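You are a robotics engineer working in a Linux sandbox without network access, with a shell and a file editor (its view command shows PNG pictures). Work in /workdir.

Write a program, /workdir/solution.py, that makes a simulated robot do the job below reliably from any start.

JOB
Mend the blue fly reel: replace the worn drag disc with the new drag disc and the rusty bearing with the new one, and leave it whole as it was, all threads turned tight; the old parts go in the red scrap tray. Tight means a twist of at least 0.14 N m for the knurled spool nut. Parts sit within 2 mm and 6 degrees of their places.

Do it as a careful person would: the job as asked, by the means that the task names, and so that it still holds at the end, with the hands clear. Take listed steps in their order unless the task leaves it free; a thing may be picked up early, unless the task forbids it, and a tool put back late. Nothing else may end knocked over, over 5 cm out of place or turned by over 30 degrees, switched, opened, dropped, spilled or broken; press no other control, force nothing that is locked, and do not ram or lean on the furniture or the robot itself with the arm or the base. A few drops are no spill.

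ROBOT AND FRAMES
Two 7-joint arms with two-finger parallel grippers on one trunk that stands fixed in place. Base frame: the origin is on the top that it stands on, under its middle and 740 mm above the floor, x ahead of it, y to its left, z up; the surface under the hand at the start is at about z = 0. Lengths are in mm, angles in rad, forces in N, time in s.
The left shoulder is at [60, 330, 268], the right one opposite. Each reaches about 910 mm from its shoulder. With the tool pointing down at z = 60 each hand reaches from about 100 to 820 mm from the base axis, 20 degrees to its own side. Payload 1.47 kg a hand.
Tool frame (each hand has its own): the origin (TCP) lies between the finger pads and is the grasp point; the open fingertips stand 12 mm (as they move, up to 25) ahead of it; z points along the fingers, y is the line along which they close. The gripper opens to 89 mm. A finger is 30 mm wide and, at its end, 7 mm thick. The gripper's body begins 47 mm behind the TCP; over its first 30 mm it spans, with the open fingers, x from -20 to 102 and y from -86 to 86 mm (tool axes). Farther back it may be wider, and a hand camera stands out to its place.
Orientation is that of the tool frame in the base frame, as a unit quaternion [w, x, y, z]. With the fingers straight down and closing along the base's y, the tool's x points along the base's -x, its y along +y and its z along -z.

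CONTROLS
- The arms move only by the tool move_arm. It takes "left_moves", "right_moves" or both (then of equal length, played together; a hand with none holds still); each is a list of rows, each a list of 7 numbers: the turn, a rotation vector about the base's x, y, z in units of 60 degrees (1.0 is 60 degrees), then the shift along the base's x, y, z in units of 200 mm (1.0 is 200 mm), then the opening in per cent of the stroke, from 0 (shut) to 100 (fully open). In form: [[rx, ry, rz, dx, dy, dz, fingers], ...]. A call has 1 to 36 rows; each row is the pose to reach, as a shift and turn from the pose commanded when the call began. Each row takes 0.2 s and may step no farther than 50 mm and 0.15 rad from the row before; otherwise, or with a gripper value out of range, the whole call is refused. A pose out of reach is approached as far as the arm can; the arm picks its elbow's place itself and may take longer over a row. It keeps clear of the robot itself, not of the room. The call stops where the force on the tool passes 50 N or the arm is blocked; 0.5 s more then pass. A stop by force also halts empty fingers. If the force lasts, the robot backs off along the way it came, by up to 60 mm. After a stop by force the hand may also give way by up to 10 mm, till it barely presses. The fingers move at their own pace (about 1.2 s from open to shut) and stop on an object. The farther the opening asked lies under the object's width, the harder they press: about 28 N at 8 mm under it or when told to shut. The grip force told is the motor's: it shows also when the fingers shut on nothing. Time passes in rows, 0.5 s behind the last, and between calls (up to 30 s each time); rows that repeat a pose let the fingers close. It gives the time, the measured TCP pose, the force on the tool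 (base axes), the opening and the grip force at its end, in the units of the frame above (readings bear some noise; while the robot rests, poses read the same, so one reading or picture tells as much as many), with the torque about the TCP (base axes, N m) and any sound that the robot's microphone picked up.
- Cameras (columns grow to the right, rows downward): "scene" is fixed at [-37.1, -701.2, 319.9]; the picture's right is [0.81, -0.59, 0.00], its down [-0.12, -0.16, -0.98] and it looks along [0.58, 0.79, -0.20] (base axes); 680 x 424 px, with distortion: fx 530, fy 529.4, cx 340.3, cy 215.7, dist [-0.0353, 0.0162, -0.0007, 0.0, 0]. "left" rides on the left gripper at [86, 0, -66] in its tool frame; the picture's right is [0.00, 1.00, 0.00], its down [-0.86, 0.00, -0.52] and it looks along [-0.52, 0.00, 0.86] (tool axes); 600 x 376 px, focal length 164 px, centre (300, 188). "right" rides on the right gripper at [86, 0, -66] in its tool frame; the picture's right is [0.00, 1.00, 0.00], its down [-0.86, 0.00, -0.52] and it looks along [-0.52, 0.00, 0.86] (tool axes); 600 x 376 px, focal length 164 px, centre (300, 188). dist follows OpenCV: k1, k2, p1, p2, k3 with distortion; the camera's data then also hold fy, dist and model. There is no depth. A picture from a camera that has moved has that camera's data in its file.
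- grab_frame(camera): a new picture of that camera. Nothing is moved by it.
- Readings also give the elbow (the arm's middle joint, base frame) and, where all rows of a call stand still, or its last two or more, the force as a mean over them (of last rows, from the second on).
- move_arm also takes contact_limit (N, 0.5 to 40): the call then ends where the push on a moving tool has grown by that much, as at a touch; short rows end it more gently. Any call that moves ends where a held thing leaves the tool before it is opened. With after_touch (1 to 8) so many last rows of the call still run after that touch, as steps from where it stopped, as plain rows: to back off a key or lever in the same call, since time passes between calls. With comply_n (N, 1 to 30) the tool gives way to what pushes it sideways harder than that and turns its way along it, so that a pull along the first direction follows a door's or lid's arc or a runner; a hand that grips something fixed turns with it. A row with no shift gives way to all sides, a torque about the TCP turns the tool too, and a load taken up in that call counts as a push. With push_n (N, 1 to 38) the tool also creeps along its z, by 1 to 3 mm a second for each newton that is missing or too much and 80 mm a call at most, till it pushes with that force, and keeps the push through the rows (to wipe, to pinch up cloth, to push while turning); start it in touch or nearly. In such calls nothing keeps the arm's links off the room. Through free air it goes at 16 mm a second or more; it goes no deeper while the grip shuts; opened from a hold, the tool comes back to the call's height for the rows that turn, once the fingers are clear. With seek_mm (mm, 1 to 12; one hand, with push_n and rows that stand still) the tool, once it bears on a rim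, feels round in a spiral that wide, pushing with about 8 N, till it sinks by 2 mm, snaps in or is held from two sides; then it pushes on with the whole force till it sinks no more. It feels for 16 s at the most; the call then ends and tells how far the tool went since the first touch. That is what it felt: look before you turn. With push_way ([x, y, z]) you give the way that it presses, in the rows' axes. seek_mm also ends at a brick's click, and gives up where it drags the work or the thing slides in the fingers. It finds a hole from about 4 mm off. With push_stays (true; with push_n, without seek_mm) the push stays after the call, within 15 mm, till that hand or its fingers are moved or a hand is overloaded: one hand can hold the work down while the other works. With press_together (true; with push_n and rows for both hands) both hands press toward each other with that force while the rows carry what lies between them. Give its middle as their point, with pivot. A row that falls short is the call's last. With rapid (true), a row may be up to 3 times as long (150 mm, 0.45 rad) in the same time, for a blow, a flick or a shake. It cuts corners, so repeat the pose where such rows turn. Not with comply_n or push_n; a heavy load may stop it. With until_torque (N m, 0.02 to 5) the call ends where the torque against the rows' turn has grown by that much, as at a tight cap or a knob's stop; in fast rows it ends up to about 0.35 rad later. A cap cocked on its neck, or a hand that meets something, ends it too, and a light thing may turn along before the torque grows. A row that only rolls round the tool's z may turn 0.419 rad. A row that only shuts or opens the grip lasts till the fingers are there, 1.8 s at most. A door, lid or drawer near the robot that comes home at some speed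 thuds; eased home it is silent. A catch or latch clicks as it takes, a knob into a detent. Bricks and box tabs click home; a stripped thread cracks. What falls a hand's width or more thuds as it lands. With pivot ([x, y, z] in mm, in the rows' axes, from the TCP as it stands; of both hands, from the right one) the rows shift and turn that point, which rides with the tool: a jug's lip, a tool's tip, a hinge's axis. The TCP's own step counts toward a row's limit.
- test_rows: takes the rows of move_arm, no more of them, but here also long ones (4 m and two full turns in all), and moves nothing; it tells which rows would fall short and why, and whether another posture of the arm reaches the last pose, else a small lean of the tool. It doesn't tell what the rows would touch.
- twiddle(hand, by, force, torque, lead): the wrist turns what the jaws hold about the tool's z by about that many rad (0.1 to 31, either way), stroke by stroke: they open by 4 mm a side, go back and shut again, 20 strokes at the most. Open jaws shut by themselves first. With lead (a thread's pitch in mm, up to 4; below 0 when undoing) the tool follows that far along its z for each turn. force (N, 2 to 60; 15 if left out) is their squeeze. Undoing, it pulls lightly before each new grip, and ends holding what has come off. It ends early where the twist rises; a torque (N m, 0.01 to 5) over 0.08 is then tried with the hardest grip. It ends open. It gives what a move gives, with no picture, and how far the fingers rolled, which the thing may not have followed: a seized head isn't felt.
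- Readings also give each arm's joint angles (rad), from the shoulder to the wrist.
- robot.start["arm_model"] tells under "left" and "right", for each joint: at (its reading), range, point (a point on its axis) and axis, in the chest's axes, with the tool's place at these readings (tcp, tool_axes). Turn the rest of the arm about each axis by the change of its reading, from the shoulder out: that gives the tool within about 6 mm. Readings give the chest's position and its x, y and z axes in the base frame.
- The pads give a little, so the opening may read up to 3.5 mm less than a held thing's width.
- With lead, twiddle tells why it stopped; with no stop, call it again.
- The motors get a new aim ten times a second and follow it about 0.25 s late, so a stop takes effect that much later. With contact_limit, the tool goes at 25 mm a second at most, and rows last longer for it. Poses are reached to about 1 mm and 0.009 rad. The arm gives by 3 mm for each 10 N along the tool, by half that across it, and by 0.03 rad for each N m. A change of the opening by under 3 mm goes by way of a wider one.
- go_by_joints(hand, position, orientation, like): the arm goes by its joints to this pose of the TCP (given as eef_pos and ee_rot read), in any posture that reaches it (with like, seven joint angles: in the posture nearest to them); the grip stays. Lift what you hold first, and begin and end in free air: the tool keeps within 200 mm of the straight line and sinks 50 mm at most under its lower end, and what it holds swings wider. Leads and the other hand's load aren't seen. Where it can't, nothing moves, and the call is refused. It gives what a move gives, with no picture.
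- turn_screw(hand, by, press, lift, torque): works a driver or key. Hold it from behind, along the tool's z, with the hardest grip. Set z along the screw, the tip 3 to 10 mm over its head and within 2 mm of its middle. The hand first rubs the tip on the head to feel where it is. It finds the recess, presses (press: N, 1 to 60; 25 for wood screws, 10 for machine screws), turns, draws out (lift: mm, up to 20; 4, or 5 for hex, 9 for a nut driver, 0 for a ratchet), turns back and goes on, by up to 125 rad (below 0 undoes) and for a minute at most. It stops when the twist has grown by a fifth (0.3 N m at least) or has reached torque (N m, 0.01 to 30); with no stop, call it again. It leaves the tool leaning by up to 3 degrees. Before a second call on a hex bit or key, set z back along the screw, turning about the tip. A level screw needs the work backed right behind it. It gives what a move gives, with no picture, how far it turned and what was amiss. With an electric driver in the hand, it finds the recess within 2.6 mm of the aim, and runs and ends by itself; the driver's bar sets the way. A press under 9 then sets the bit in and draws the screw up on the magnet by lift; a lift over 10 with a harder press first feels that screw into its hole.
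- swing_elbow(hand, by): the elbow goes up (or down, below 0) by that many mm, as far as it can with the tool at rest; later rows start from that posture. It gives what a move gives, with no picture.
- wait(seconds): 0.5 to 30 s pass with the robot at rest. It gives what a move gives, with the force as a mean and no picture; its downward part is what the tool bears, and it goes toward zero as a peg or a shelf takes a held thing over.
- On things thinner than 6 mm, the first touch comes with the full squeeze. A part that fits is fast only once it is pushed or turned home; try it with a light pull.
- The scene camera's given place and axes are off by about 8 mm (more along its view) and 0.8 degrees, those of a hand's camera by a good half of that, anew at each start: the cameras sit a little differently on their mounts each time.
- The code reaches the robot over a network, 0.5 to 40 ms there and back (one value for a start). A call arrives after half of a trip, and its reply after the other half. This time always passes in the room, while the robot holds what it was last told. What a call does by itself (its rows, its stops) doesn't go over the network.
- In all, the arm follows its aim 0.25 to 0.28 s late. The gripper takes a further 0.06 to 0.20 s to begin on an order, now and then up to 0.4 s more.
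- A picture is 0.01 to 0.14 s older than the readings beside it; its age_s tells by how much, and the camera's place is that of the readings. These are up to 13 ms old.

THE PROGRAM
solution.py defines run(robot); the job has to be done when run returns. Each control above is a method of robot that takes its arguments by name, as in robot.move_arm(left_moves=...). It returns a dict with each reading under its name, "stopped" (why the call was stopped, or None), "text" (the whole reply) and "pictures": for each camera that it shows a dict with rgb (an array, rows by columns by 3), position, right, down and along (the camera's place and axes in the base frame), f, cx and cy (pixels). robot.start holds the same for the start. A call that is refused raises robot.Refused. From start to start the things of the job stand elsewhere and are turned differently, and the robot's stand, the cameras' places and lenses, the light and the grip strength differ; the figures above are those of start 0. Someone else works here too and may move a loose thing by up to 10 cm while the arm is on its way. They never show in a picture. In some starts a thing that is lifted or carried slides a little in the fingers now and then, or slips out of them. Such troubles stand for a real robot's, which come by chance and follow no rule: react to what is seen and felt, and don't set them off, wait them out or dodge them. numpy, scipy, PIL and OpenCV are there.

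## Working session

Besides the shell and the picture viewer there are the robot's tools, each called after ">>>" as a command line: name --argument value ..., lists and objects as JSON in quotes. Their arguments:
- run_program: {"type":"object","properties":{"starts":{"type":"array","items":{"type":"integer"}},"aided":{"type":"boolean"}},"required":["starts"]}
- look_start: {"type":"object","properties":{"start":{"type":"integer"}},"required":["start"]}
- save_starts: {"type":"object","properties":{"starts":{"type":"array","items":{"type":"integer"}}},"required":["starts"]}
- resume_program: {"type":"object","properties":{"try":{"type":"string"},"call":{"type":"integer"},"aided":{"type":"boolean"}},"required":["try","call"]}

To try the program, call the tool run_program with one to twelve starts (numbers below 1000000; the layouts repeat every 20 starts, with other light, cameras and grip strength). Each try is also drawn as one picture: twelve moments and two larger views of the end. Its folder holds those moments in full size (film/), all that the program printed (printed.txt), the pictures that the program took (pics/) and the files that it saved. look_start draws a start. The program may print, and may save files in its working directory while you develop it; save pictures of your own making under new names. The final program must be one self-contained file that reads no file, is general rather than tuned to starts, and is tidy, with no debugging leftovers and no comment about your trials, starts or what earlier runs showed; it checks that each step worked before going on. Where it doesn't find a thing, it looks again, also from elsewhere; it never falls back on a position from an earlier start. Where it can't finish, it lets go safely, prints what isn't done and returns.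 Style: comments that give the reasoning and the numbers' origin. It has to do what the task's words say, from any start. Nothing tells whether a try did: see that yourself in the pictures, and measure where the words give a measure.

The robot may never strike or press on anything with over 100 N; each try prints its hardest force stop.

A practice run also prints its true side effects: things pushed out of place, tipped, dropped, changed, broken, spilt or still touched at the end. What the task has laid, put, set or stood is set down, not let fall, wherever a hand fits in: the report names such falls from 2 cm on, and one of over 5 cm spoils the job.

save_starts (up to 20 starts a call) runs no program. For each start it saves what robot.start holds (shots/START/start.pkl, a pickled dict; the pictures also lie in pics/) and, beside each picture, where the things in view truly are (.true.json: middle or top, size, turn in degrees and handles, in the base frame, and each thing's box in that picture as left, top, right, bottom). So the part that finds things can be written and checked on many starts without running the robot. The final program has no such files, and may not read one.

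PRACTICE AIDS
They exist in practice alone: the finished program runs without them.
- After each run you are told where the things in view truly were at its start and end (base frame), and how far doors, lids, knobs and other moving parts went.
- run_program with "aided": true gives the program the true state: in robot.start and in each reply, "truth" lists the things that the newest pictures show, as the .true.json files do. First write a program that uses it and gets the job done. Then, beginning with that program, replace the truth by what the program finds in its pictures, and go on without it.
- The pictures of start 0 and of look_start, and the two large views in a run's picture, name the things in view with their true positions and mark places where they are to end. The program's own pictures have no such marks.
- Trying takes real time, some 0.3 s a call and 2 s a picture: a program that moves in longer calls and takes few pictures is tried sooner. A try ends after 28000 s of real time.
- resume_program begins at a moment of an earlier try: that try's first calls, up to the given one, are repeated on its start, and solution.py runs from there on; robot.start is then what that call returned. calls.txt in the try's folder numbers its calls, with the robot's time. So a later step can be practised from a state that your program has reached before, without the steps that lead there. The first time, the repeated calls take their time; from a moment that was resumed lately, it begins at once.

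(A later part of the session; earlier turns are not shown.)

```bash
cd /workdir && cat src/30_view.py src/40_find.py
```

```text
# -------------------------------------------------------------------------------------- pictures

class View:
    """A hand camera's picture.  Its colours are kept as logarithms relative to the table nearby,
    which takes out light and colour cast: lightness, warmth (red over blue) and greenness."""

    def __init__(self, picture, hand):
        self.hand, self.picture = hand, picture
        self.rgb = np.asarray(picture["rgb"], np.float32)
        axes = np.array([picture["right"], picture["down"], picture["along"]], float).T
        self.given_axes = Rotation.from_matrix(axes).as_matrix()
        self.centre = np.array([picture["cx"], picture["cy"]]) - 0.5
        red, green, blue = np.log(self.rgb + 6).transpose(2, 0, 1)
        self.colours = np.dstack([(red + green + blue) / 3, red - blue, green - (red + blue) / 2])
        self.table = self.bare_table()
        weight = self.table[..., None] + np.float32(1e-6)
        sums = np.dstack([self.colours * weight, weight])
        sums = ndimage.uniform_filter(sums, (91, 91, 1)) + 0.05 * sums.mean((0, 1))
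        self.colours -= sums[..., :3] / sums[..., 3:]

    def bare_table(self):
        """The pixels of the table: large, smooth and grey.  Paper is greyish too, but it is cut
        into small pieces by its print, and lighter."""
        smooth = cv2.GaussianBlur(self.colours, (0, 0), 1.3)
        slope = np.sqrt(sum(np.gradient(smooth, axis=k) ** 2 for k in (0, 1)).sum(-1))
        light, warm, green = smooth.transpose(2, 0, 1)
        grey = (slope < 0.035) & (np.abs(warm - 0.15) < 0.32) & (np.abs(green) < 0.1) & (light > 3.5)
        grey[305:] = False            # the gripper's own grey body
        labels, count = ndimage.label(ndimage.binary_opening(grey, iterations=2))
        if count == 0:
            return labels > 0
        sizes = np.bincount(labels.ravel())
        lightness = np.bincount(labels.ravel(), light.ravel()) / np.maximum(sizes, 1)
        sizes[0] = 0
        return ((sizes > 6000) & (np.abs(lightness - lightness[sizes.argmax()]) < 0.3))[labels]

    @property
    def position(self):
        return self.picture["position"] + self.given_axes @ self.hand.mount[:3]

    def project(self, points):
        """Columns and rows of points; far outside the picture for points behind the camera."""
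        axes = self.given_axes @ cv2.Rodrigues(self.hand.mount[3:])[0]
        seen = (points - self.position) @ axes
        ahead = seen[..., 2:]
        return np.where(ahead > 1, self.centre + self.picture["f"] * seen[..., :2] / np.maximum(ahead, 1), -1e4)

    def pixel_size(self, point):
        return max((point - self.position) @ self.given_axes[:, 2], 1.0) / self.picture["f"]

    def shows(self, points):
        return bool((np.abs(self.project(points) - self.centre) < self.centre - 2).all())

    def sample(self, image, points):
        """The image's values at a two-dimensional array of points."""
        return sample_pixels(image, self.project(points))


def match(colours, colour):
    """How well each of the colours fits a range of colour, from 0 to 1."""
    low, high = np.float32(colour).T
    inside = np.minimum(colours - low, high - colours) / np.float32([0.2, 0.15, 0.06])
    return np.clip(inside.min(-1) + 0.5, 0, 1)


def sample_pixels(image, pixels):
    return cv2.remap(np.float32(image), np.float32(np.clip(pixels, -1e4, 1e4)), None, cv2.INTER_LINEAR)


def grid(middle, half, cell):
    """A square of xy points; its rows run along x and its columns along y."""
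    steps = np.arange(-int(half / cell), int(half / cell) + 1) * cell
    return middle + np.stack(np.meshgrid(steps, steps, indexing="ij"), -1)


def rays(count):
    return unit(np.arange(count) * 2 * np.pi / count)


def ring_mean(field, inner, outer, cell):
    """For each cell of a grid, the field's mean over a ring round it."""
    radii = length(grid(0.0, outer + cell, cell))
    kernel = np.clip(np.minimum(radii - inner, outer - radii) / cell + 0.5, 0, 1)
    return cv2.filter2D(field, -1, kernel / kernel.sum(), borderType=cv2.BORDER_CONSTANT)


def board_outline(count=24):
    """Points on the edge of the board's top, in the reel's frame, and their outward directions."""
    corners = np.array([(BOARD_FRONT, -1), (BOARD_BACK, -1), (BOARD_BACK, 1), (BOARD_FRONT, 1)])
    corners[:, 1] *= BOARD_HALF_WIDTH
    sides = np.roll(corners, -1, 0) - corners
    points = (corners[:, None] + np.linspace(0.04, 0.96, count)[:, None] * sides[:, None]).reshape(-1, 2)
    outward = np.repeat(turned(sides / length(sides)[:, None], -np.pi / 2), count, 0)
    open_to_view = (outward[:, 0] < 0.5) | (np.abs(points[:, 1]) > 60)      # the block hides the rest
    return points[open_to_view], outward[open_to_view]


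def spot_reel(view):
    """The reel to a few mm, and a merit: a blue nut, with wood and then table round it."""
    cell = 3.0
    cells = grid(view.position[:2], 1.4 * view.position[2], cell)
    wood = match(view.colours, WOOD)
    blue = view.sample(match(view.colours, BLUE), at_height(cells, REEL_TOP - 5))
    merit = ((ring_mean(blue, 0, 13, cell) - ring_mean(blue, 20, 32, cell))
             * ring_mean(view.sample(wood, at_height(cells, BOARD_TOP)), 60, 85, cell)
             * ring_mean(view.sample(view.table, at_height(cells, 0.0)), 110, 130, cell))
    nut = cells.reshape(-1, 2)[merit.argmax()]
    # The nut stands off the board's middle, so the board's outline gives the reel's turn.
    points, outward = board_outline()
    middles = grid(nut, 9.0, 1.5).reshape(-1, 1, 2)
    best = []
    for yaw in np.radians(np.arange(-180, 180, 2)):
        inside, outside = (view.sample(wood, at_height(middles + turned(points + k * outward, yaw), BOARD_TOP))
                           for k in (-3, 3))
        step = (inside - outside).mean(1)
        best.append((step.max(), Place(middles[step.argmax(), 0], yaw)))
    return max(best, key=lambda found: found[0])


def trace_reel(view, reel, reach):
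    """Finds the board's edge and the spool's blue line within reach pixels of where they belong.
    Gives their points in the reel's frame, the pixels found, and the directions across them."""
    steps = np.arange(-reach - 2, reach + 2.1, 0.25)
    woodiness = view.rgb[..., 0] - 0.5 * view.rgb[..., 2]
    redness = np.log(view.rgb[..., 0] + 8)
    found = []
    for (points, outward), z, image, order in ((board_outline(), BOARD_TOP, -woodiness, 1),
                                               ((SPOOL_RING * rays(48), rays(48)), SPOOL_FACE, redness, 2)):
        pixels, beside = (view.project(at_height(reel.to_base(p), z))
                          for p in (points, points + 0.1 * turned(outward, np.pi / 2)))
        across = turned(beside - pixels, np.pi / 2) / length(beside - pixels)[:, None]
        profiles = sample_pixels(image, pixels[:, None] + steps[:, None] * across[:, None])
        strength = ndimage.gaussian_filter1d(profiles, 3, order=order)
        peak = strength[:, 8:-8].argmax(1) + 8
        before, top, after = (strength[np.arange(len(peak)), peak + k] for k in (-1, 0, 1))
        offset = steps[peak] + 0.125 * (before - after) / np.minimum(before - 2 * top + after, -1e-9)
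        clear = (top >= np.maximum(before, after)) & (top > 0.3 * np.median(top))
        found.append((at_height(points, z)[clear], (pixels + offset[:, None] * across)[clear], across[clear]))
    return [np.concatenate(column) for column in zip(*found)]


def calibrate(hand, views):
    """Fits the reel's place and the camera's mount to views from several sides.  A wrong mount
    makes the reel seem to move with the hand, which is what tells the two apart.  Gives the place
    and the typical misfit in pixels."""
    def misfits(values):
        hand.mount = values[3:] * MOUNT_SPREAD
        reel = Place(values[:2], values[2])
        return np.concatenate([
            ((view.project(at_height(reel.to_base(points[:, :2]), points[:, 2])) - pixels) * across).sum(1)
            for view, (points, pixels, across) in zip(views, traces)] + [0.2 * values[3:]])

    places = [spot_reel(view)[1] for view in views]
    values = np.array([*places[0].xy, places[0].yaw, *hand.mount / MOUNT_SPREAD])
    for reach in (5, 3, 2, 1.5):
        traces = [trace_reel(view, place, reach) for view, place in zip(views, places)]
        values = least_squares(misfits, values, loss="soft_l1" if reach == 5 else "cauchy",
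                               f_scale=reach / 8, x_scale="jac").x
        places = [Place(values[:2], values[2])] * len(views)
    return places[0], np.median(np.abs(misfits(values)))


def spot_tray(view):
    """The tray's place, if the whole of it is in view.  Its footprint is where the picture is red
    both at the table's height and at the rim's."""
    cell = 2.0
    cells = grid(view.position[:2], 1.4 * view.position[2], cell)
    red = ndimage.binary_fill_holes(ndimage.binary_closing(match(view.colours, RED) > 0.5, iterations=2))
    footprint = np.minimum(*(view.sample(red, at_height(cells, z)) for z in (TRAY_FLOOR, TRAY_RIM))) > 0.5
    labels, count = ndimage.label(footprint)
    if count == 0:
        return None
    largest = labels == np.bincount(labels[footprint]).argmax()
    middle, sides, angle = cv2.minAreaRect(np.float32(cells[largest]))
    if np.abs(np.sort(sides)[::-1] / 2 - TRAY_HALF).max() > 7:
        return None
    return Place(np.array(middle), np.radians(angle + 90 * (sides[1] > sides[0])))


def edge_steps(view, part, feet, askew=0.0, beyond=0.0):
    """The colour steps across a part's outline and rings, if its underside were at each of the
    feet.  The outline is, on each side, the edge that the camera sees farthest out."""
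    around, edges, middle = rays(48), np.array(part.outline), feet.mean(0)
    camera = view.position - middle
    outermost = edges[((edges[:, :1] - around @ camera[:2]) / (camera[2] - edges[:, 1:])).argmax(0)]
    circles = [at_height(outermost[:, :1] * around, outermost[:, 1])]
    circles += [at_height(radius * around, part.face) for radius in (edges[-1, 0], *part.rings)]
    pixel = view.pixel_size(middle)
    step = at_height(0.7 * pixel * turned(around, askew), 0.0)
    origins = feet[:, None] + at_height(beyond * pixel * around, 0.0)
    return np.stack([length(view.sample(view.rgb, origins + circle + step)
                            - view.sample(view.rgb, origins + circle - step)) for circle in circles], 1)


def fit_part(view, part, foot, reach, upright=False):
    """Shifts a part's foot by up to reach, sideways or else up and down, till its edges fit."""
    coarse = 0.7 * view.pixel_size(foot)
    for half, cell in ((reach, coarse), (coarse, coarse / 6)):
        shifts = grid(0.0, half, cell)
        feet = foot + (shifts[:, 0, :1] * [0, 0, 1] if upright else at_height(shifts.reshape(-1, 2), 0.0))
        foot = feet[np.sqrt(edge_steps(view, part, feet) + 5).mean((1, 2)).argmax()]
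    return foot


def likeness(view, part, foot):
    """From 0 to 1: how much of a round outline shows there, with the part's colour inside it and,
    if it lies on the table, grey outside."""
    def share(colour, radii, z):
        points = foot + at_height(np.linspace(*radii, 5)[:, None, None] * rays(48), z)
        return match(view.sample(view.colours, points), colour).mean()

    across, along, farther = (edge_steps(view, part, foot[None], *how)[0, 0]
                              for how in ((0.0, 0.0), (np.pi / 2, 0.0), (0.0, 2.0)))
    outline = np.clip((across - np.maximum(1.2 * along, 0.8 * farther)) / 4, 0, 1).mean()
    inside = min(1.0, share(part.colour, part.band, part.face) / part.cover)
    beside = part.radius + part.face / 2
    outside = 1.0 if foot[2] > 0 else min(1.0, share(GREY, (beside + 2, beside + 10), 0.0) / 0.7)
    return float(outline * inside * outside)


def spot_part(view, part, level_at):
    """The places in view that look most like the part, each as its likeness and its foot."""
    cell = max(1.5, view.position[2] / 200)
    cells = grid(view.position[:2], 1.4 * view.position[2], cell)
    level = level_at(cells)
    coloured = view.sample(match(view.colours, part.colour), at_height(cells, level + part.face))
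    merit = ring_mean(coloured, *part.band, cell) - ring_mean(coloured, part.radius + 2, part.radius + 9, cell)
    # A part on the table has table round it, unlike its picture on the leaflet.
    bare = ring_mean(view.sample(view.table, at_height(cells, 0.0)), part.radius + 14, part.radius + 26, cell)
    merit[(level == 0) & (bare < 0.4)] = 0
    peaks = np.argwhere((merit == ndimage.maximum_filter(merit, int(2 * part.radius / cell))) & (merit > 0.12))
    feet = [fit_part(view, part, at_height(cells[peak], level[peak]), 3 + part.radius / 6)
            for peak in sorted(map(tuple, peaks), key=lambda peak: -merit[peak])[:5]]
    return sorted(((likeness(view, part, foot), foot) for foot in feet), key=lambda pair: -pair[0])


def square_turn(view, disc):
    """The direction of the sides of a disc's square hole, and how plainly it shows.  The hole's
    corners reach into the steel hub, four times in a round."""
    angles = np.arange(72) * 2 * np.pi / 72
    hole, corners, hub = (view.sample(view.rgb[..., 2], disc.foot + at_height(
        np.linspace(*radii, 6)[:, None, None] * unit(angles), 7.0)) for radii in ((1, 4.5), (6.5, 9), (9, 10)))
    wave = (corners * np.exp(4j * angles)).mean() * np.sign(hub.mean() - hole.mean())
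    return np.angle(wave) / 4, abs(wave)


def spool_turn(view, spool):
    """The direction of the spool's black handle, which has the brass counterweight opposite."""
    angles = np.radians(np.arange(360))
    across = np.linspace(-3, 3, 5)[:, None, None]
    weight = view.sample(view.colours[..., 2], spool.foot + at_height(
        -(HANDLE_ORBIT + across) * unit(angles), spool.face + 3)).mean(0)
    handle = np.mean([view.sample(view.colours[..., 0], spool.foot + at_height(
        (HANDLE_ORBIT + across) * unit(angles), spool.face + up)) for up in (4, 10, 16)], (0, 1))
    return angles[ndimage.gaussian_filter1d(3 * weight - handle, 4, mode="wrap").argmax()]
```

```bash
cd /workdir && cat src/50_table.py src/60_crew.py
```

```text
# ------------------------------------------------------------------------------------- the bench

class Bench:
    """What stands where.  Whatever was never seen as bare table and is no known low thing counts
    as tall: the leaflet, bottles, walls, the robot's bases and the table's edges."""
    CELL = 5.0

    def __init__(self, parts):
        self.parts = parts
        self.reel = self.tray = None
        self.cells = grid(np.array([350.0, 0.0]), 750.0, self.CELL)
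        self.bare = np.zeros(self.cells.shape[:2], bool)
        self.from_tall = np.zeros(self.bare.shape)

    def add(self, view):
        # Flat rays are left out: a pixel covers too much table there.
        steep = length(self.cells - view.position[:2]) < 1.5 * view.position[2]
        self.bare |= steep & (view.sample(view.table, at_height(self.cells, 0.0)) > 0.5)
        low = self.bare.copy()
        if self.reel:
            low |= board_distance(self.reel, self.cells) < 20
        if self.tray:
            low |= self.tray.box_distance(self.cells, TRAY_HALF) < 15
        labels, _ = ndimage.label(~low)
        low |= np.bincount(labels.ravel())[labels] * self.CELL ** 2 < 80 ** 2      # small parts
        for y in (-SHOULDER[1], SHOULDER[1]):     # the robot's own grey feet can pass for table
            low &= (length(self.cells - (SHOULDER[0], y)) > 75) & (length(self.cells) > 55)
        self.from_tall = self.CELL * (ndimage.distance_transform_edt(low) - ndimage.distance_transform_edt(~low))

    def level_at(self, xy):
        """The height of what a loose part would lie on at these places."""
        level = np.zeros(xy.shape[:-1])
        if self.tray:
            level[self.tray.box_distance(xy, TRAY_HALF) < 0] = TRAY_FLOOR
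        if self.reel:
            out = length(xy - self.reel.xy)
            level[board_distance(self.reel, xy) < 0] = BOARD_TOP
            level[out < FRAME_RADIUS] = FRAME_FLOOR
            for part in self.parts:
                if part.on_spindle:
                    level = np.where(out < part.radius, np.maximum(level, part.seat + part.face), level)
        return level

    def in_tray(self, part):
        return part.level == TRAY_FLOOR and self.tray.box_distance(part.xy, TRAY_HALF) < -part.radius

    def lookup(self, field, xy):
        index = np.clip(np.round((xy - self.cells[0, 0]) / self.CELL).astype(int), 0, len(field) - 1)
        return field[index[..., 0], index[..., 1]]

    def room(self, points, but):
        """For each point, the level distance to the nearest thing that stands as high as it."""
        xy, z = points[..., :2], points[..., 2]
        things = [(self.lookup(self.from_tall, xy), LEAFLET_TOP)]
        if self.reel and "reel" not in but:
            things += [(board_distance(self.reel, xy), BOARD_TOP),
                       (self.reel.box_distance(xy, (65.0, 50.0), (15.0, 0.0)), REEL_TOP)]     # with its block
        if self.tray:
            things.append((np.abs(self.tray.box_distance(xy, TRAY_HALF) + 3) - 3, TRAY_RIM))
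        things += [(length(xy - part.xy) - part.radius, part.level + part.height) for part in self.parts
                   if part not in but and part.xy is not None and not part.on_spindle]
        return np.min([np.where(z < 1.1 * top, distance, np.inf) for distance, top in things], 0)

    def room_for_hand(self, pose, gap, held):
        """The least room round the fingers, their links, the gripper's body and the camera."""
        tip, half = tip_length(gap), gap / 2
        outline = [(x, y, z) for y, z in ((half, tip), (half + 7, tip), (half + 20, tip - 30), (half + 42, -30))
                   for x in (-15, 0, 15)] + [(-35, 50, -47), (60, 25, -47), (105, 25, -47)]
        outline = np.vstack([outline, np.array(outline) * [1, -1, 1]])
        under = [part for part in self.parts if part.xy is not None and length(part.xy - pose.xy) < 2]
        under += ["reel"] if self.reel and length(pose.xy - self.reel.xy) < FRAME_RADIUS else []
        return min(self.room(pose.position + pose.rotation.apply(outline), [held, *under]).min(), 100.0)

    def spots(self, hand, part):
        """Places to lay a part down, best first: near the reel, in easy reach,
        with room for the fingers, and for the whole hand beside tall things and the trunk."""
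        xy = self.cells[::3, ::3][self.bare[::3, ::3]]
        reach = hand.distance(xy)
        beside = self.room(at_height(xy, 0.0), [part]) - part.radius
        merit = (6 * np.minimum(beside, 45) + 30 * np.minimum(beside - 20, 0) - length(xy - self.reel.xy)
                 + 2 * np.minimum(self.lookup(self.from_tall, xy), 110) + 4 * np.minimum(length(xy), 190)
                 - 4 * np.maximum(np.abs(reach - 440) - 150, 0))
        return xy[np.argsort(-merit)]



# ------------------------------------------------------------------------ getting about and looking

class Crew:
    """The two hands.  One works at a time, while the other waits high up."""

    def __init__(self, robot, bench):
        readings = dict(robot.start)
        self.hands = [Hand(robot, side, readings) for side in ("right", "left")]
        self.hand, self.bench = self.hands[0], bench
        self.held = None          # the part in the fingers
        self.hang = 0.0           # how far its underside is below the TCP
        self.held_lean = 0.0      # the hand's lean at which that part is level
        self.seen = []            # the loose things in the newest picture
        self.start_views = [View(robot.start["pictures"][hand.side], hand) for hand in self.hands
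                            if hand.side in robot.start["pictures"]]

    @property
    def travel_height(self):
        return OVER_REEL + (self.hang if self.held else tip_length(20.0))

    def choose_hand(self, *places):
        """Changes hands if the other one is clearly better placed."""
        self.use(min(self.hands, key=lambda hand: sum(map(hand.strain, places)) + 60 * (hand is not self.hand)))

    def use(self, hand):
        if hand is not self.hand:
            self.rest()
            self.hand = hand

    def rest(self):
        pose = self.hand.rest_pose()
        self.approach(pose.xy, pose.z, cost=lambda heading: 100 * abs(wrap(heading - pose.heading)))

    def rise(self):
        """Straight up to the travel height, gently while something may still be in the way."""
        hand = self.hand
        start = hand.pose
        top = min(self.travel_height, max(hand.ceiling(start.xy, start.lean), start.z))
        for _ in range(3):
            if hand.pose.z > top - 3 or hand.go(start.at(top), step=10, contact_limit=20):
                return

    def stances(self, xy, z, low, shift, headings, cost):
        """Poses over a place, best first: with room round the hand down to the height low, the
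        wrist not near its stop, and no more turning or leaning than needed."""
        hand, rated = self.hand, []
        azimuth = hand.azimuth(xy)
        for heading in [azimuth, *np.radians(np.arange(0, 360, 15))] if headings is None else headings:
            tcp = xy - shift * unit(heading)
            lean = self.held_lean if self.held else hand.lean_for(tcp, z)
            if lean is None or hand.ceiling(tcp, lean) < z or lean > 0 and abs(wrap(heading - azimuth)) > 0.3:
                continue
            for wrist in wrap(heading - azimuth) + np.array([-2 * np.pi, 0, 2 * np.pi]):
                if abs(wrist) < 3.6:            # the elbow helps the wrist a little past its stop
                    pose = Pose(tcp, z, azimuth + wrist, lean)
                    room = self.bench.room_for_hand(pose.at(low), hand.opening, self.held)
                    rated.append((3 * max(0, 30 - room) + 100 * max(0, abs(wrist) - 2.6) + 400 * lean
                                  + 3 * abs(wrist) + 5 * abs(pose.heading - hand.pose.heading) + cost(heading), pose))
        return [pose for _, pose in sorted(rated, key=lambda pair: pair[0])]

    def routes(self, goal):
        """Paths to a pose, best first: direct, drawn in towards the shoulder, or over everything."""
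        hand, start = self.hand, self.hand.pose

        def drawn_in(pose, reach, z):
            xy = hand.shoulder + min(reach, hand.distance(pose.xy)) * unit(hand.azimuth(pose.xy))
            return Pose(xy, z, pose.heading, hand.lean_for(xy, z) or 0.0)

        def vias(reach, z):
            return [drawn_in(start, reach, z), drawn_in(goal, reach, z)]

        nearer, top = min(hand.distance(start.xy), hand.distance(goal.xy)), max(start.z, goal.z)
        options = [[], [start._replace(heading=goal.heading)], [goal._replace(heading=start.heading)],
                   vias(np.inf, top), *(vias(max(nearer - k, 250), top) for k in (0, 80, 160)),
                   vias(600, max(top, OVER_LEAFLET))]
        paths = [hand.path(start, *option, goal) for option in options]
        rooms = [[self.bench.room_for_hand(pose, hand.opening, self.held) for pose in path] for path in paths]
        enough = min(25.0, max(map(min, rooms))) - 5
        return sorted((path for path, room in zip(paths, rooms) if min(room) >= enough), key=len)

    def approach(self, xy, z=None, low=None, shift=0.0, headings=None, cost=lambda heading: 0.0):
        """Brings the hand over a place, in a pose from which it can go straight down to low.
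        With a shift, the point over the place lies that far from the tool towards the camera."""
        hand = self.hand
        z = z or self.travel_height
        low = low or z
        self.rise()
        if hand.folded and length(xy - hand.pose.xy) > 30:
            self.unfold()
        needs_folding = []
        for goal in self.stances(xy, z, low, shift, headings, cost):
            for path in self.routes(goal):
                objection = hand.test(path + hand.path(goal, goal.at(low)))
                if not objection:
                    self.travel(path)
                    return goal
                if "no clear posture" in objection:
                    break
            if "another posture" in objection:
                needs_folding.append(goal)
        for goal in sorted(needs_folding, key=lambda pose: abs(pose.heading - hand.azimuth(xy)))[:4]:
            if hand.distance(goal.xy) < 280 and self.fold(goal) and not hand.test(hand.path(hand.pose, goal.at(low))):
                self.travel(hand.path(hand.pose, goal))
                return goal
        raise Setback(f"the {hand.side} hand cannot get to {np.round(xy)}")

    def travel(self, path):
        arrived = self.hand.play(path)
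        self.check_hold()
        if not arrived:
            raise Setback(f"the {self.hand.side} hand was held up on its way")

    def check_hold(self):
        """The fingers are told to shut 10 mm under a part's width, and do so if it is gone."""
        if self.held and self.hand.gap < self.held.width - 5:
            part, self.held = self.held, None
            part.xy = self.hand.pose.xy
            raise Setback(f"the {part.name} has left the fingers")

    def fold(self, goal):
        """The tool swings wide in a change of posture, so that begins and ends high over the reel."""
        if not self.hand.folded:
            self.approach(self.bench.reel.xy, OVER_LEAFLET, headings=[self.hand.azimuth(self.bench.reel.xy)])
        done = self.hand.go_by_joints(goal.at(max(goal.z, self.travel_height + 50)), FOLDED)
        self.hand.folded |= done
        return done

    def unfold(self):
        hand, xy = self.hand, self.bench.reel.xy
        hand.go(hand.pose.at(self.travel_height + 50))
        hand.folded = not hand.go_by_joints(Pose(xy, OVER_LEAFLET, hand.azimuth(xy)), UPRIGHT)
        self.check_hold()
        if hand.folded:
            raise Setback(f"the {hand.side} arm did not get back to its usual posture")

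    def look(self, view=None, everywhere=False):
        """Takes a picture and notes where it shows the tray and the loose parts.  Parts count on
        the reel only if they were there before or if asked for, as its own shapes resemble them."""
        bench, view = self.bench, view or self.hand.look()
        tray = spot_tray(view)
        bench.tray = tray or bench.tray
        bench.add(view)
        self.seen = ["tray"] if tray else []
        for part in bench.parts:
            if part.on_spindle or part is self.held:
                continue
            rated = [(likeness + 0.25 * (part.xy is not None and length(foot[:2] - part.xy) < 20), foot)
                     for likeness, foot in spot_part(view, part, bench.level_at)
                     if everywhere or foot[2] <= max(part.level, TRAY_FLOOR)]
            merit, foot = max(rated, key=lambda pair: pair[0], default=(0.0, None))
            if merit > 0.72:
                part.xy, part.level = foot[:2], foot[2]
                self.seen.append(part)
        return view

    def search(self, thing, last=None):
        """Looks for the tray or a part: round its last place, then all over the table."""
        name = getattr(thing, "name", thing)
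        places = [] if last is None else [(self.hand, last, z, turn) for z, turn in ((230, 1.5), (230, -1.5))]
        for hand in sorted(self.hands, key=lambda hand: hand is not self.hand)[:1 if self.held else 2]:
            places += [(hand, hand.shoulder + reach * unit(-hand.sign * azimuth), OVER_LEAFLET, 0.0)
                       for reach, azimuth in ((300, 1.1), (320, 0.3), (600, 0.6), (600, 0.0), (450, -0.7))]
        for hand, xy, z, turn in places:
            self.use(hand)
            try:
                self.approach(xy, z, shift=50.0, cost=lambda heading: 60 * abs(wrap(heading - hand.azimuth(xy) - turn)))
            except Setback:
                continue
            self.look(everywhere=last is not None)
            if thing in self.seen:
                return
        raise GiveUp(f"the {name} is nowhere to be seen")

    def find_reel(self):
        """Looks from the start poses, then from high up with the cameras turned several ways."""
        found = [spot_reel(self.look(view)) for view in self.start_views]
        for hand in self.hands:           # up first: the hands may start close to each other
            hand.go(hand.pose.at(min(hand.rest_pose().z, hand.ceiling(hand.pose.xy))))
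        for turn in (0.0, 1.5, -1.5):
            for self.hand in sorted(self.hands, key=lambda hand: -hand.sign * hand.position[1]):
                pose = self.hand.rest_pose()
                self.approach(pose.xy, pose.z, headings=[pose.heading - self.hand.sign * turn])
                found.append(spot_reel(self.look()))
            merit, place = max(found, key=lambda pair: pair[0])
            if merit > 0.4:
                self.bench.reel = place
                return
        raise GiveUp("the reel is nowhere to be seen")

    def measure_reel(self):
        """Calibrates the working hand's camera and the reel's place from three sides or more."""
        hand, views = self.hand, []
        for turn, z, shift in ((0.0, 170, 40), (2.1, 115, 0), (-2.1, 115, 0), (-1.0, 130, 0), (1.0, 130, 0)):
            xy = self.bench.reel.xy
            self.approach(xy, z, shift=shift, cost=lambda heading: 200 * abs(wrap(heading - hand.azimuth(xy) - turn)))
            views.append(self.look())
            place, misfit = calibrate(hand, views)
            if misfit < 0.3:              # a good fit leaves a tenth of a pixel
                self.bench.reel = place
                if len(views) >= 3:
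                    return views[0]
            else:
                views.pop()
                hand.mount = np.zeros(6)
        raise GiveUp("the reel cannot be measured")
```

```bash
cd /workdir && cat src/70_job.py; cat dev/hook.py dev/build.sh dev/resume.sh dev/lg dev/seg dev/rep.py
```

```text
# --------------------------------------------------------------------------------------- the job

class Repair(Crew):
    """The handling of the parts."""

    def __init__(self, robot):
        parts = reel_parts()
        super().__init__(robot, Bench(parts))
        self.nut, self.spool, self.old_bearing, self.clutch, self.old_disc, self.disc, self.bearing = parts
        self.handle = 0.0         # the direction in which the spool's handle stood at first
        self.nut_threaded = True

    def survey(self):
        """Finds everything before the reel is opened."""
        self.find_reel()
        self.hand = max(self.hands, key=lambda hand: hand.strain(self.bench.reel.xy) + hand.sign)
        self.measure_reel()
        self.use(next(hand for hand in self.hands if hand is not self.hand))
        view = self.measure_reel()
        for part in self.bench.parts:
            if part.on_spindle:
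                part.xy, part.level = self.bench.reel.xy, part.seat
            elif part.xy is None:
                self.search(part)
        self.handle = spool_turn(view, self.spool)
        if not self.bench.tray:
            self.search("tray")

    def lower(self, goal):
        """Takes the open fingers down round a part; a touch on the way means that they missed."""
        hand = self.hand
        hand.go(goal.at(hand.pose.z))
        for above in (14.0, 1.0):
            if hand.pose.z > goal.z + above + 2:
                hand.go(goal.at(goal.z + above), step=5, contact_limit=6)
            if hand.pose.z > goal.z + above + 3:
                raise Setback("the fingers met something on their way down")
            hand.settle(goal.at(goal.z + above - 1), tolerance=0.6 if above < 2 else 1.5)

    def grip_cost(self, part):
        """Prefers a grip from which the wrist can turn the part the way it sits in the reel, and
        for the spool one with the fingers on either side of its handle's direction."""
        azimuth = self.hand.azimuth(self.bench.reel.xy)

        def cost(heading):
            wrist = abs(wrap(heading - part.yaw - azimuth, part.period)) if part.period else 0.0
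            beside_handle = abs(np.sin(heading - self.handle - part.yaw)) if part is self.spool else 0.0
            return 150 * max(0.0, wrist - 1.6) + 40 * beside_handle
        return cost

    def measure_turn(self, part):
        """The disc's steel hub shows its square only when seen from straight above."""
        self.approach(part.xy, shift=CAMERA_OUT - 15)
        view = self.look()
        if part in self.seen:
            part.yaw = square_turn(view, part)[0] - self.bench.reel.yaw
        return part in self.seen and length(part.xy - view.position[:2]) < 45

    def hover(self, part):
        """Brings the fingers over a part till a picture from there shows it still under them."""
        for _ in range(6):
            self.choose_hand(part.xy, *self.destination(part))
            self.rise()
            self.hand.set_gap(part.width + (8 if part.level >= FRAME_FLOOR else 14))
            if part is not self.disc or part.on_spindle or self.measure_turn(part):
                before = part.xy
                pose = self.approach(part.xy, low=part.level + part.grip_height + tip_length(part.width),
                                     cost=self.grip_cost(part))
                if part.on_spindle:
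                    return pose
                view = self.look()
                if part is self.spool and part in self.seen:
                    part.yaw = wrap(spool_turn(view, part) - self.handle)
                if part in self.seen and length(part.xy - before) < (3 if part.period else 12):
                    return pose._replace(xy=part.xy)
            if part not in self.seen:
                self.search(part, part.xy)
        raise Setback(f"the {part.name} does not stay in view")

    def destination(self, part):
        old = part in (self.old_bearing, self.old_disc)
        return self.bench.tray.to_base([(-40, 0), (40, 0)]) if old else [self.bench.reel.xy]

    def pick(self, part):
        """Grips a part and lifts it.  Gives the pose of the grip."""
        pose = self.hover(part)
        hand, tip = self.hand, tip_length(part.width)
        # Leaning fingers take the part near their lower corner, which is 15 mm from their middle.
        aside = min(8.0, 50 * pose.lean)
        tips = part.foot + [0, 0, part.grip_height + (15 - aside) * np.sin(pose.lean)]
        tcp = tips - pose.rotation.apply([-aside, 0, tip])
        pose = pose._replace(xy=tcp[:2], z=tcp[2])
        self.lower(pose)
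        if part is self.nut and self.nut_threaded:
            hang = hand.pose.z - part.level
            self.unscrew()
        else:
            hand.set_gap(part.width - 10)
            hang = hand.pose.z - part.level
        if abs(hand.gap - part.width) > 3:
            hand.set_gap(part.width + 8)
            raise Setback(f"the fingers did not close on the {part.name}")
        self.held, self.hang, self.held_lean, part.on_spindle = part, hang, pose.lean, False
        part.yaw -= hand.pose.heading           # while it is held, its turn counts from the hand's
        self.rise()
        self.check_hold()
        return pose

    def unscrew(self):
        hand = self.hand
        for _ in range(6):                      # about six turns, and a call manages two and a half
            before = hand.pose.z
            reply = hand.call("twiddle", hand=hand.side, by=-31, force=25, lead=-THREAD_PITCH, torque=0.5)
            self.nut.level = min(self.nut.level + hand.pose.z - before, SPINDLE_TOP)
            if "come off" in (reply["stopped"] or ""):
                self.nut_threaded = False
                hand.set_gap(self.nut.width - 10)
                return
            hand.opening = hand.gap
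        raise Setback("the spool nut does not come off")

    def release(self, spread):
        part, hand = self.held, self.hand
        part.yaw = wrap(part.yaw + hand.pose.heading)
        hand.set_gap(part.width + spread)
        self.held = None
        self.rise()

    def set_down(self, pose, level):
        """Lowers the held part till it bears, and lets go if that is at the height expected."""
        part, hand, z = self.held, self.hand, level + self.hang
        if hand.go(pose.at(z + 5), step=5, contact_limit=4):
            hand.go(pose.at(z - 6), step=1.5, contact_limit=3)
        self.check_hold()
        if hand.pose.z > z + 7:
            raise Setback(f"the {part.name} met something on its way down")
        part.xy, part.level = hand.pose.xy + self.hang * np.tan(pose.lean) * unit(pose.heading), level
        self.release(7)

    def lay_aside(self):
        """Lays the held part on free table."""
        spots = self.bench.spots(self.hand, self.held)
        for _ in range(5):
            spot, spots = spots[0], spots[length(spots - spots[0]) > 60]
            try:
                pose = self.approach(spot, low=self.hang)
                return self.set_down(pose, 0.0)
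            except Setback:
                if not self.held:
                    raise
        raise GiveUp(f"there is no place to lay the {self.held.name} down")

    def put_aside(self, part):
        if part.on_spindle or part.level > 0:
            self.pick(part)
            self.lay_aside()

    def look_at_tray(self):
        for _ in range(4):
            before = self.bench.tray.xy
            self.approach(before, 170.0, shift=50.0)
            self.look()
            if "tray" not in self.seen:
                self.search("tray", before)
            elif length(self.bench.tray.xy - before) < 40:
                return
        raise Setback("the tray does not stay in view")

    def scrap(self, part):
        """Sets an old part down in the tray: the disc in one half, the bearing in the other, with
        the fingers opening along the tray's length."""
        self.pick(part)
        self.look_at_tray()
        tray = self.bench.tray
        spots = [tray.to_base([side * (17 if part is self.old_disc else 34), 0]) for side in (-1, 1)]
        other = self.old_bearing if part is self.old_disc else self.old_disc
        spot = max(spots, key=lambda xy: length(xy - other.xy) if other in self.seen else -self.hand.distance(xy))
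        pose = self.approach(spot, low=TRAY_FLOOR + self.hang, cost=lambda heading: 50 * abs(np.cos(heading - tray.yaw)))
        self.set_down(pose, TRAY_FLOOR)
        self.look_at_tray()
        if part not in self.seen or not self.bench.in_tray(part):
            raise Setback(f"the {part.name} does not show in the tray")

    def present(self, part, cost=lambda heading: 0.0):
        """Fetches a part and holds it just over the spindle, turned as it sits in the reel."""
        if self.pick(part).lean:                # out there the hand had to lean: grip it anew
            self.lay_aside()
            self.pick(part)
        hand = self.hand
        headings = np.arange(0, 6.2, part.period) - part.yaw if part.period else None
        pose = self.approach(self.bench.reel.xy, low=part.seat + self.hang, headings=headings, cost=cost)
        expected = hand.position - [0, 0, self.hang]
        offset = (fit_part(hand.look(), part, expected, 7.0) - expected)[:2] @ unit(pose.heading)
        if abs(offset) > 3.5:
            raise Setback(f"the {part.name} sits {abs(offset):.0f} mm off in the fingers")
        pose = pose._replace(xy=pose.xy - 0.5 * offset * unit(pose.heading), z=SPINDLE_TOP + 3 + self.hang)
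        if hand.go(pose, step=4, contact_limit=4):
            hand.settle(pose)
        self.check_hold()
        return pose

    def check_seated(self, part):
        part.xy, part.level, part.on_spindle = self.bench.reel.xy, part.seat, True
        self.hand.set_gap(STROKE)
        view = self.look()
        foot = fit_part(view, part, part.foot, 2.0)
        if likeness(view, part, foot) < 0.35:
            part.on_spindle = False
            raise Setback(f"the {part.name} does not show in its place")
        return view

    def fit(self, part):
        """Feels a part onto the spindle.  Only the height at which it bears tells that it is home;
        a disc that rests on top of its square seat is tried a little turned."""
        pose, hand = self.present(part), self.hand
        for turn in (0, 0, 5, -5, 11, -11) if part is self.disc else (0, 0):
            if turn:
                hand.go(pose._replace(z=hand.pose.z + 3, heading=pose.heading + np.radians(turn)), step=3)
            hand.press(8, seek_mm=4)
            self.check_hold()
            above = hand.pose.z - self.hang - part.seat
            if above < 2:
                break
        if not -3.5 < above < 2:
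            raise Setback(f"the {part.name} bears {above:.0f} mm from its seat")
        self.release(7)
        self.check_seated(part)

    def screw_on(self, nut):
        """Starts the nut by half a turn under a light push, so that it holds when the fingers
        first open, then runs it down and tightens it."""
        if self.nut_threaded:
            self.pick(nut)
            self.lay_aside()
        hand, reel = self.hand, self.bench.reel
        pose = self.present(nut, cost=lambda heading: 100 * abs(wrap(heading - self.hand.azimuth(reel.xy) - 1.4)))
        hand = self.hand
        hand.press(6, seek_mm=2)
        self.check_hold()
        hand.press(6, turn=-2.9, rows=10, until_torque=0.12)
        self.check_hold()
        self.held, self.nut_threaded, nut.on_spindle, nut.xy = None, True, True, reel.xy
        for _ in range(5):
            reply = hand.call("twiddle", hand=hand.side, by=31, force=20, lead=THREAD_PITCH, torque=NUT_TORQUE)
            if reply["stopped"]:
                break
        hand.opening, nut.level = hand.gap, hand.pose.z - self.hang
        self.rise()
        if "torque asked" not in (reply["stopped"] or "") or nut.level > nut.seat + 2:
            raise Setback(f"the spool nut did not run down and tighten ({reply['stopped']})")
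        self.check_seated(nut)

    def recover(self, part):
        """Frees the hand after a setback and finds the part again."""
        self.rise()
        if self.held:
            self.lay_aside()
        elif not part.on_spindle:
            self.search(part, part.xy)

    def insist(self, step, part):
        for attempt in range(7):
            try:
                if attempt:
                    self.recover(part)
                return step(part)
            except Setback as setback:
                print(f"Trying again: {setback}.")
        raise GiveUp(f"no attempt with the {part.name} worked")

    def steps(self):
        return [("take off the", self.put_aside, self.nut), ("take off the", self.put_aside, self.spool),
                ("scrap the", self.scrap, self.old_bearing), ("take off the", self.put_aside, self.clutch),
                ("scrap the", self.scrap, self.old_disc), ("fit the", self.fit, self.disc),
                ("fit the", self.fit, self.clutch), ("fit the", self.fit, self.bearing),
                ("fit the", self.fit, self.spool), ("tighten the", self.screw_on, self.nut)]


def run(robot):
    repair = Repair(robot)
    steps = repair.steps()
    try:
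        repair.survey()
        while steps:
            repair.insist(*steps[0][1:])
            steps.pop(0)
        print("The reel is mended and the old parts are in the tray.")
    except (GiveUp, Setback, robot.Refused) as reason:
        print(f"Stopped: {reason}. Not done: {', '.join(f'{verb} {part.name}' for verb, _, part in steps)}.")
    try:
        if repair.held:
            repair.lay_aside()
        repair.rest()
    except (GiveUp, Setback, robot.Refused) as reason:
        print(f"The hand could not be cleared: {reason}.")


# ================================================================= DEV HOOK (not in the final file)
import pickle as _pk, time as _time, traceback as _tb
_TN={'spool nut':'knurled spool nut','spool':'reel spool'}
_L=None; _S={'n':0,'truth':{},'rep':None,'calls':0,'clock':0}
def _log(*a):
    global _L
    if _L is None: _L=open('log.txt','w')
    print('[%d %.0f]'%(_S['calls'],_S['clock']),*a,file=_L,flush=True)
def _f(x,n=1): return np.round(np.asarray(x,float),n).tolist()
class _Robot:
    def __init__(s,r): s.r=r; s.start=r.start; s.Refused=r.Refused
    def __getattr__(s,name):
        fn=getattr(s.r,name)
        def call(**kw):
            try: rep=fn(**kw)
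            except s.r.Refused as e:
                _log('REFUSED',name,e); raise
            _S['calls']+=1; _S['clock']=rep.get('clock',_S['clock'])
            side=kw.get('hand') or kw.get('camera') or ('left' if 'left_moves' in kw else 'right')
            opt={k:(v if not isinstance(v,list) else len(v)) for k,v in kw.items() if k not in('hand',)}
            if name=='grab_frame':
                _S['truth']={t['name']:t for t in rep.get('truth') or []}
            elif name=='test_rows':
                if 'every row' not in rep['text']: _log('  test',rep['text'][-230:].replace('\n',' '))
            elif name!='wait':
                R=Rotation.from_quat(np.roll(rep[side+'_ee_rot'],-1)).apply([1,0,0])
                extra=[l for l in rep['text'].split('\n') if not l.startswith(('clock','left_','right_','chest','right joints','left joints','stopped'))]
                _log('  .',name,side[0],' '.join(f'{k[:7]}={v}' for k,v in opt.items()),rep[side+'_eef_pos'],'h%.0f'%np.degrees(angle_of(R)),'F',rep[side+'_ft_force'],'g',rep[side+'_finger_gap'],'el',_f(rep[side+'_elbow'],0),rep['stopped'] or '',*extra)
            return rep
        return call
_look0=Hand.look
def _look(self):
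    v=_look0(self); _S['n']+=1; rp=_S['rep']
    P={k:x for k,x in v.picture.items() if k!='rgb'}
    P.update(png=cv2.imencode('.png',np.asarray(v.picture['rgb']))[1],truth=list(_S['truth'].values()),mount=self.mount.copy(),side=self.side,tcp=self.position,gap=self.gap,heading=self.pose.heading,
             held=rp.held.name if rp.held else None,hang=rp.hang,reel=rp.bench.reel and tuple(rp.bench.reel),tray=rp.bench.tray and tuple(rp.bench.tray),parts=[(p.name,p.on_spindle,p.xy,p.level) for p in rp.bench.parts],why=[f.name for f in _tb.extract_stack()[-8:-1] if f.name not in('w','_look','look','_clook')][-1])
    _pk.dump(P,open('v%03d.pkl'%_S['n'],'wb'))
    msg=''
    if rp.held:
        t=_S['truth'].get(_TN.get(rp.held.name,rp.held.name))
        if t: msg='HELD true offset %s dz %.1f tilt %s yaw %s'%(_f(turned(np.array(t['centre'][:2])-self.position[:2],-self.pose.heading)),t['foot_top_z'][0]-(self.position[2]-rp.hang),t['tilt'],t['yaw'])
    _log('PIC v%03d'%_S['n'],P['why'],msg)
    return v
Hand.look=_look
_clook0=Crew.look
def _clook(self,*a,**k):
    v=_clook0(self,*a,**k); out=[]
    for p in self.bench.parts:
        t=_S['truth'].get(_TN.get(p.name,p.name))
        if p in self.seen: out.append(f"{p.name} {_f(p.foot,0)}"+(f" e{_f(p.xy-t['centre'][:2])}" if t else ' NO-TRUTH' if _S['truth'] else '')+(f" TILT{t['tilt']}" if t and t['tilt']>3 else ''))
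        elif t and not p.on_spindle and p is not self.held and length(v.position[:2]-t['centre'][:2])<0.8*v.position[2]: out.append(f"(unseen {p.name} {t['centre']} t{t['tilt']})")
    if 'tray' in self.seen:
        t=_S['truth'].get('scrap tray'); out.append(f"tray {_f(self.bench.tray.xy,0)}"+(f" e{_f(self.bench.tray.xy-t['centre'][:2])}" if t else ''))
    _log('   sees',' | '.join(out)); return v
Crew.look=_clook
def _wrap(cls,name,after=None):
    fn=getattr(cls,name)
    def w(self,*a,**k):
        _log(name.upper(),self.hand.side,*[x.name if isinstance(x,Part) else _f(x,0) for x in a if isinstance(x,(Part,np.ndarray))])
        try: r=fn(self,*a,**k)
        except (Setback,GiveUp) as e:
            _log('!!',name,repr(e)); raise
        if after: after(self,r,*a)
        return r
    setattr(cls,name,w)
def _seated(self,v,part):
    f=fit_part(v,part,part.foot,2.0)
    _log('SEATED',part.name,'likeness %.2f'%likeness(v,part,f),[(n[:9],t['centre'][:2],t['foot_top_z'],t['yaw'],t['tilt']) for n,t in _S['truth'].items() if 'centre' in t and length(self.bench.reel.xy-t['centre'][:2])<50])
for _n in ('put_aside','scrap','fit','screw_on','search','recover','pick','lay_aside','fold','unfold','rest','present'): _wrap(Repair,_n)
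_wrap(Repair,'measure_reel',lambda s,r:_log('REEL',_f(s.bench.reel.xy,2),_f(np.degrees(s.bench.reel.yaw),2),'mount',_f(s.hand.mount[:3]),_f(np.degrees(s.hand.mount[3:]),2)))
_wrap(Repair,'measure_turn',lambda s,r,p:_log('TURN',r,_f(np.degrees(p.yaw)),'true',_f(wrap((_S['truth'].get(p.name) or {'yaw':np.nan})['yaw'],90))))
_wrap(Repair,'check_seated',_seated)
_init0=Repair.__init__
def _init(self,robot): _init0(self,robot); _S['rep']=self
Repair.__init__=_init
_insist0=Repair.insist; _steps0=Repair.steps
def _insist(self,step,part):
    _log('STEP',part.name,'cpu %.0f'%_time.process_time())
    _pk.dump(dict(step=[(s.__name__ if 0 else i) for i,(_,s,p) in enumerate(_steps0(self)) if s==step and p is part][0],calls=_S['calls'],parts=[p.__dict__ for p in self.bench.parts],reel=tuple(self.bench.reel),tray=tuple(self.bench.tray),bare=np.packbits(self.bench.bare),mounts=[h.mount for h in self.hands],side=self.hand.side,handle=self.handle,nut=self.nut_threaded),open('state%04d.pkl'%_S['calls'],'wb'))
    return _insist0(self,step,part)
Repair.insist=_insist
_run0=run
def run(robot):
    _S['truth']={t['name']:t for t in robot.start.get('truth') or []}
    try: _run0(_Robot(robot))
    except Exception:
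        _log(_tb.format_exc()); raise
    finally:
        b=_S['rep'].bench; cv2.imwrite('map.png',np.dstack([b.bare*255,np.clip(b.from_tall*2,0,255),(b.from_tall<=0)*255]).astype(np.uint8)[::-1,::-1]); _log('END cpu %.0f'%_time.process_time())
#!/bin/sh
# build.sh        -> solution.py with the logging hook;  build.sh final -> without
cd /workdir; cat src/*.py > solution.py; [ "$1" = final ] || cat dev/hook.py >> solution.py
python -m py_compile solution.py && wc -l solution.py
#!/bin/sh
# resume.sh runs/xxx/stateNNNN.pkl  -> solution.py that starts from that saved state (resume_program at call NNNN)
cd /workdir; dev/build.sh
cat >> solution.py <<EOF
import base64 as _b64
_ST=_pk.loads(_b64.b64decode("$(base64 -w0 $1)"))
def _survey(self):
    b=self.bench
    for p,d in zip(b.parts,_ST['parts']):
        for k in ('on_spindle','xy','level','yaw'): setattr(p,k,d[k])
    b.reel=Place(*_ST['reel']); b.tray=Place(*_ST['tray']); b.bare=np.unpackbits(_ST['bare'])[:b.bare.size].reshape(b.bare.shape)>0
    for h,m in zip(self.hands,_ST['mounts']):
        h.mount=m; h.opening=h.gap
        if h.side==_ST['side']: self.hand=h
    self.handle=_ST['handle']; self.nut_threaded=_ST['nut']; self.look()
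Repair.survey=_survey
Repair.steps=lambda s:_steps0(s)[_ST['step']:]
_run1=run
def run(robot):
    robot.start.update(robot.wait(seconds=0.5)); robot.start['pictures']={}; _S['calls']=_ST['calls']+1
    _run1(robot)
EOF
#!/bin/sh
# brief log of a run
grep -v '  \. \|  test\|sees\|PIC .*[a-z] $\|\] PICK\|\] PUT_ASIDE\|\] LAY_ASIDE\|\] FIT\|\] PRESENT\|\] MEASURE_\|\] SCRAP\|CHECK_SEATED\|SCREW_ON' $1/log.txt | cut -c1-${2:-250}
#!/bin/sh
# seg run from to
awk -v a=$2 -v b=$3 '{n=substr($1,2)+0} n>=a&&n<=b' runs/$1/log.txt | sed 's/; the commanded pose is now the measured one//; s/move_arm //; s/stopped in row/STOP/; s/the force on the tool changed by as much as was asked/contact/; s/tool went since the first touch/went/' | cut -c1-${4:-230}
def rep(f,a,b):
    f='/workdir/'+f; s=open(f).read(); assert a in s,(f,a); open(f,'w').write(s.replace(a,b))
def between(f,a,b,new):
    f='/workdir/'+f; s=open(f).read(); i=s.index(a); j=s.index(b,i) if b else len(s); open(f,'w').write(s[:i]+new+s[j:])
```

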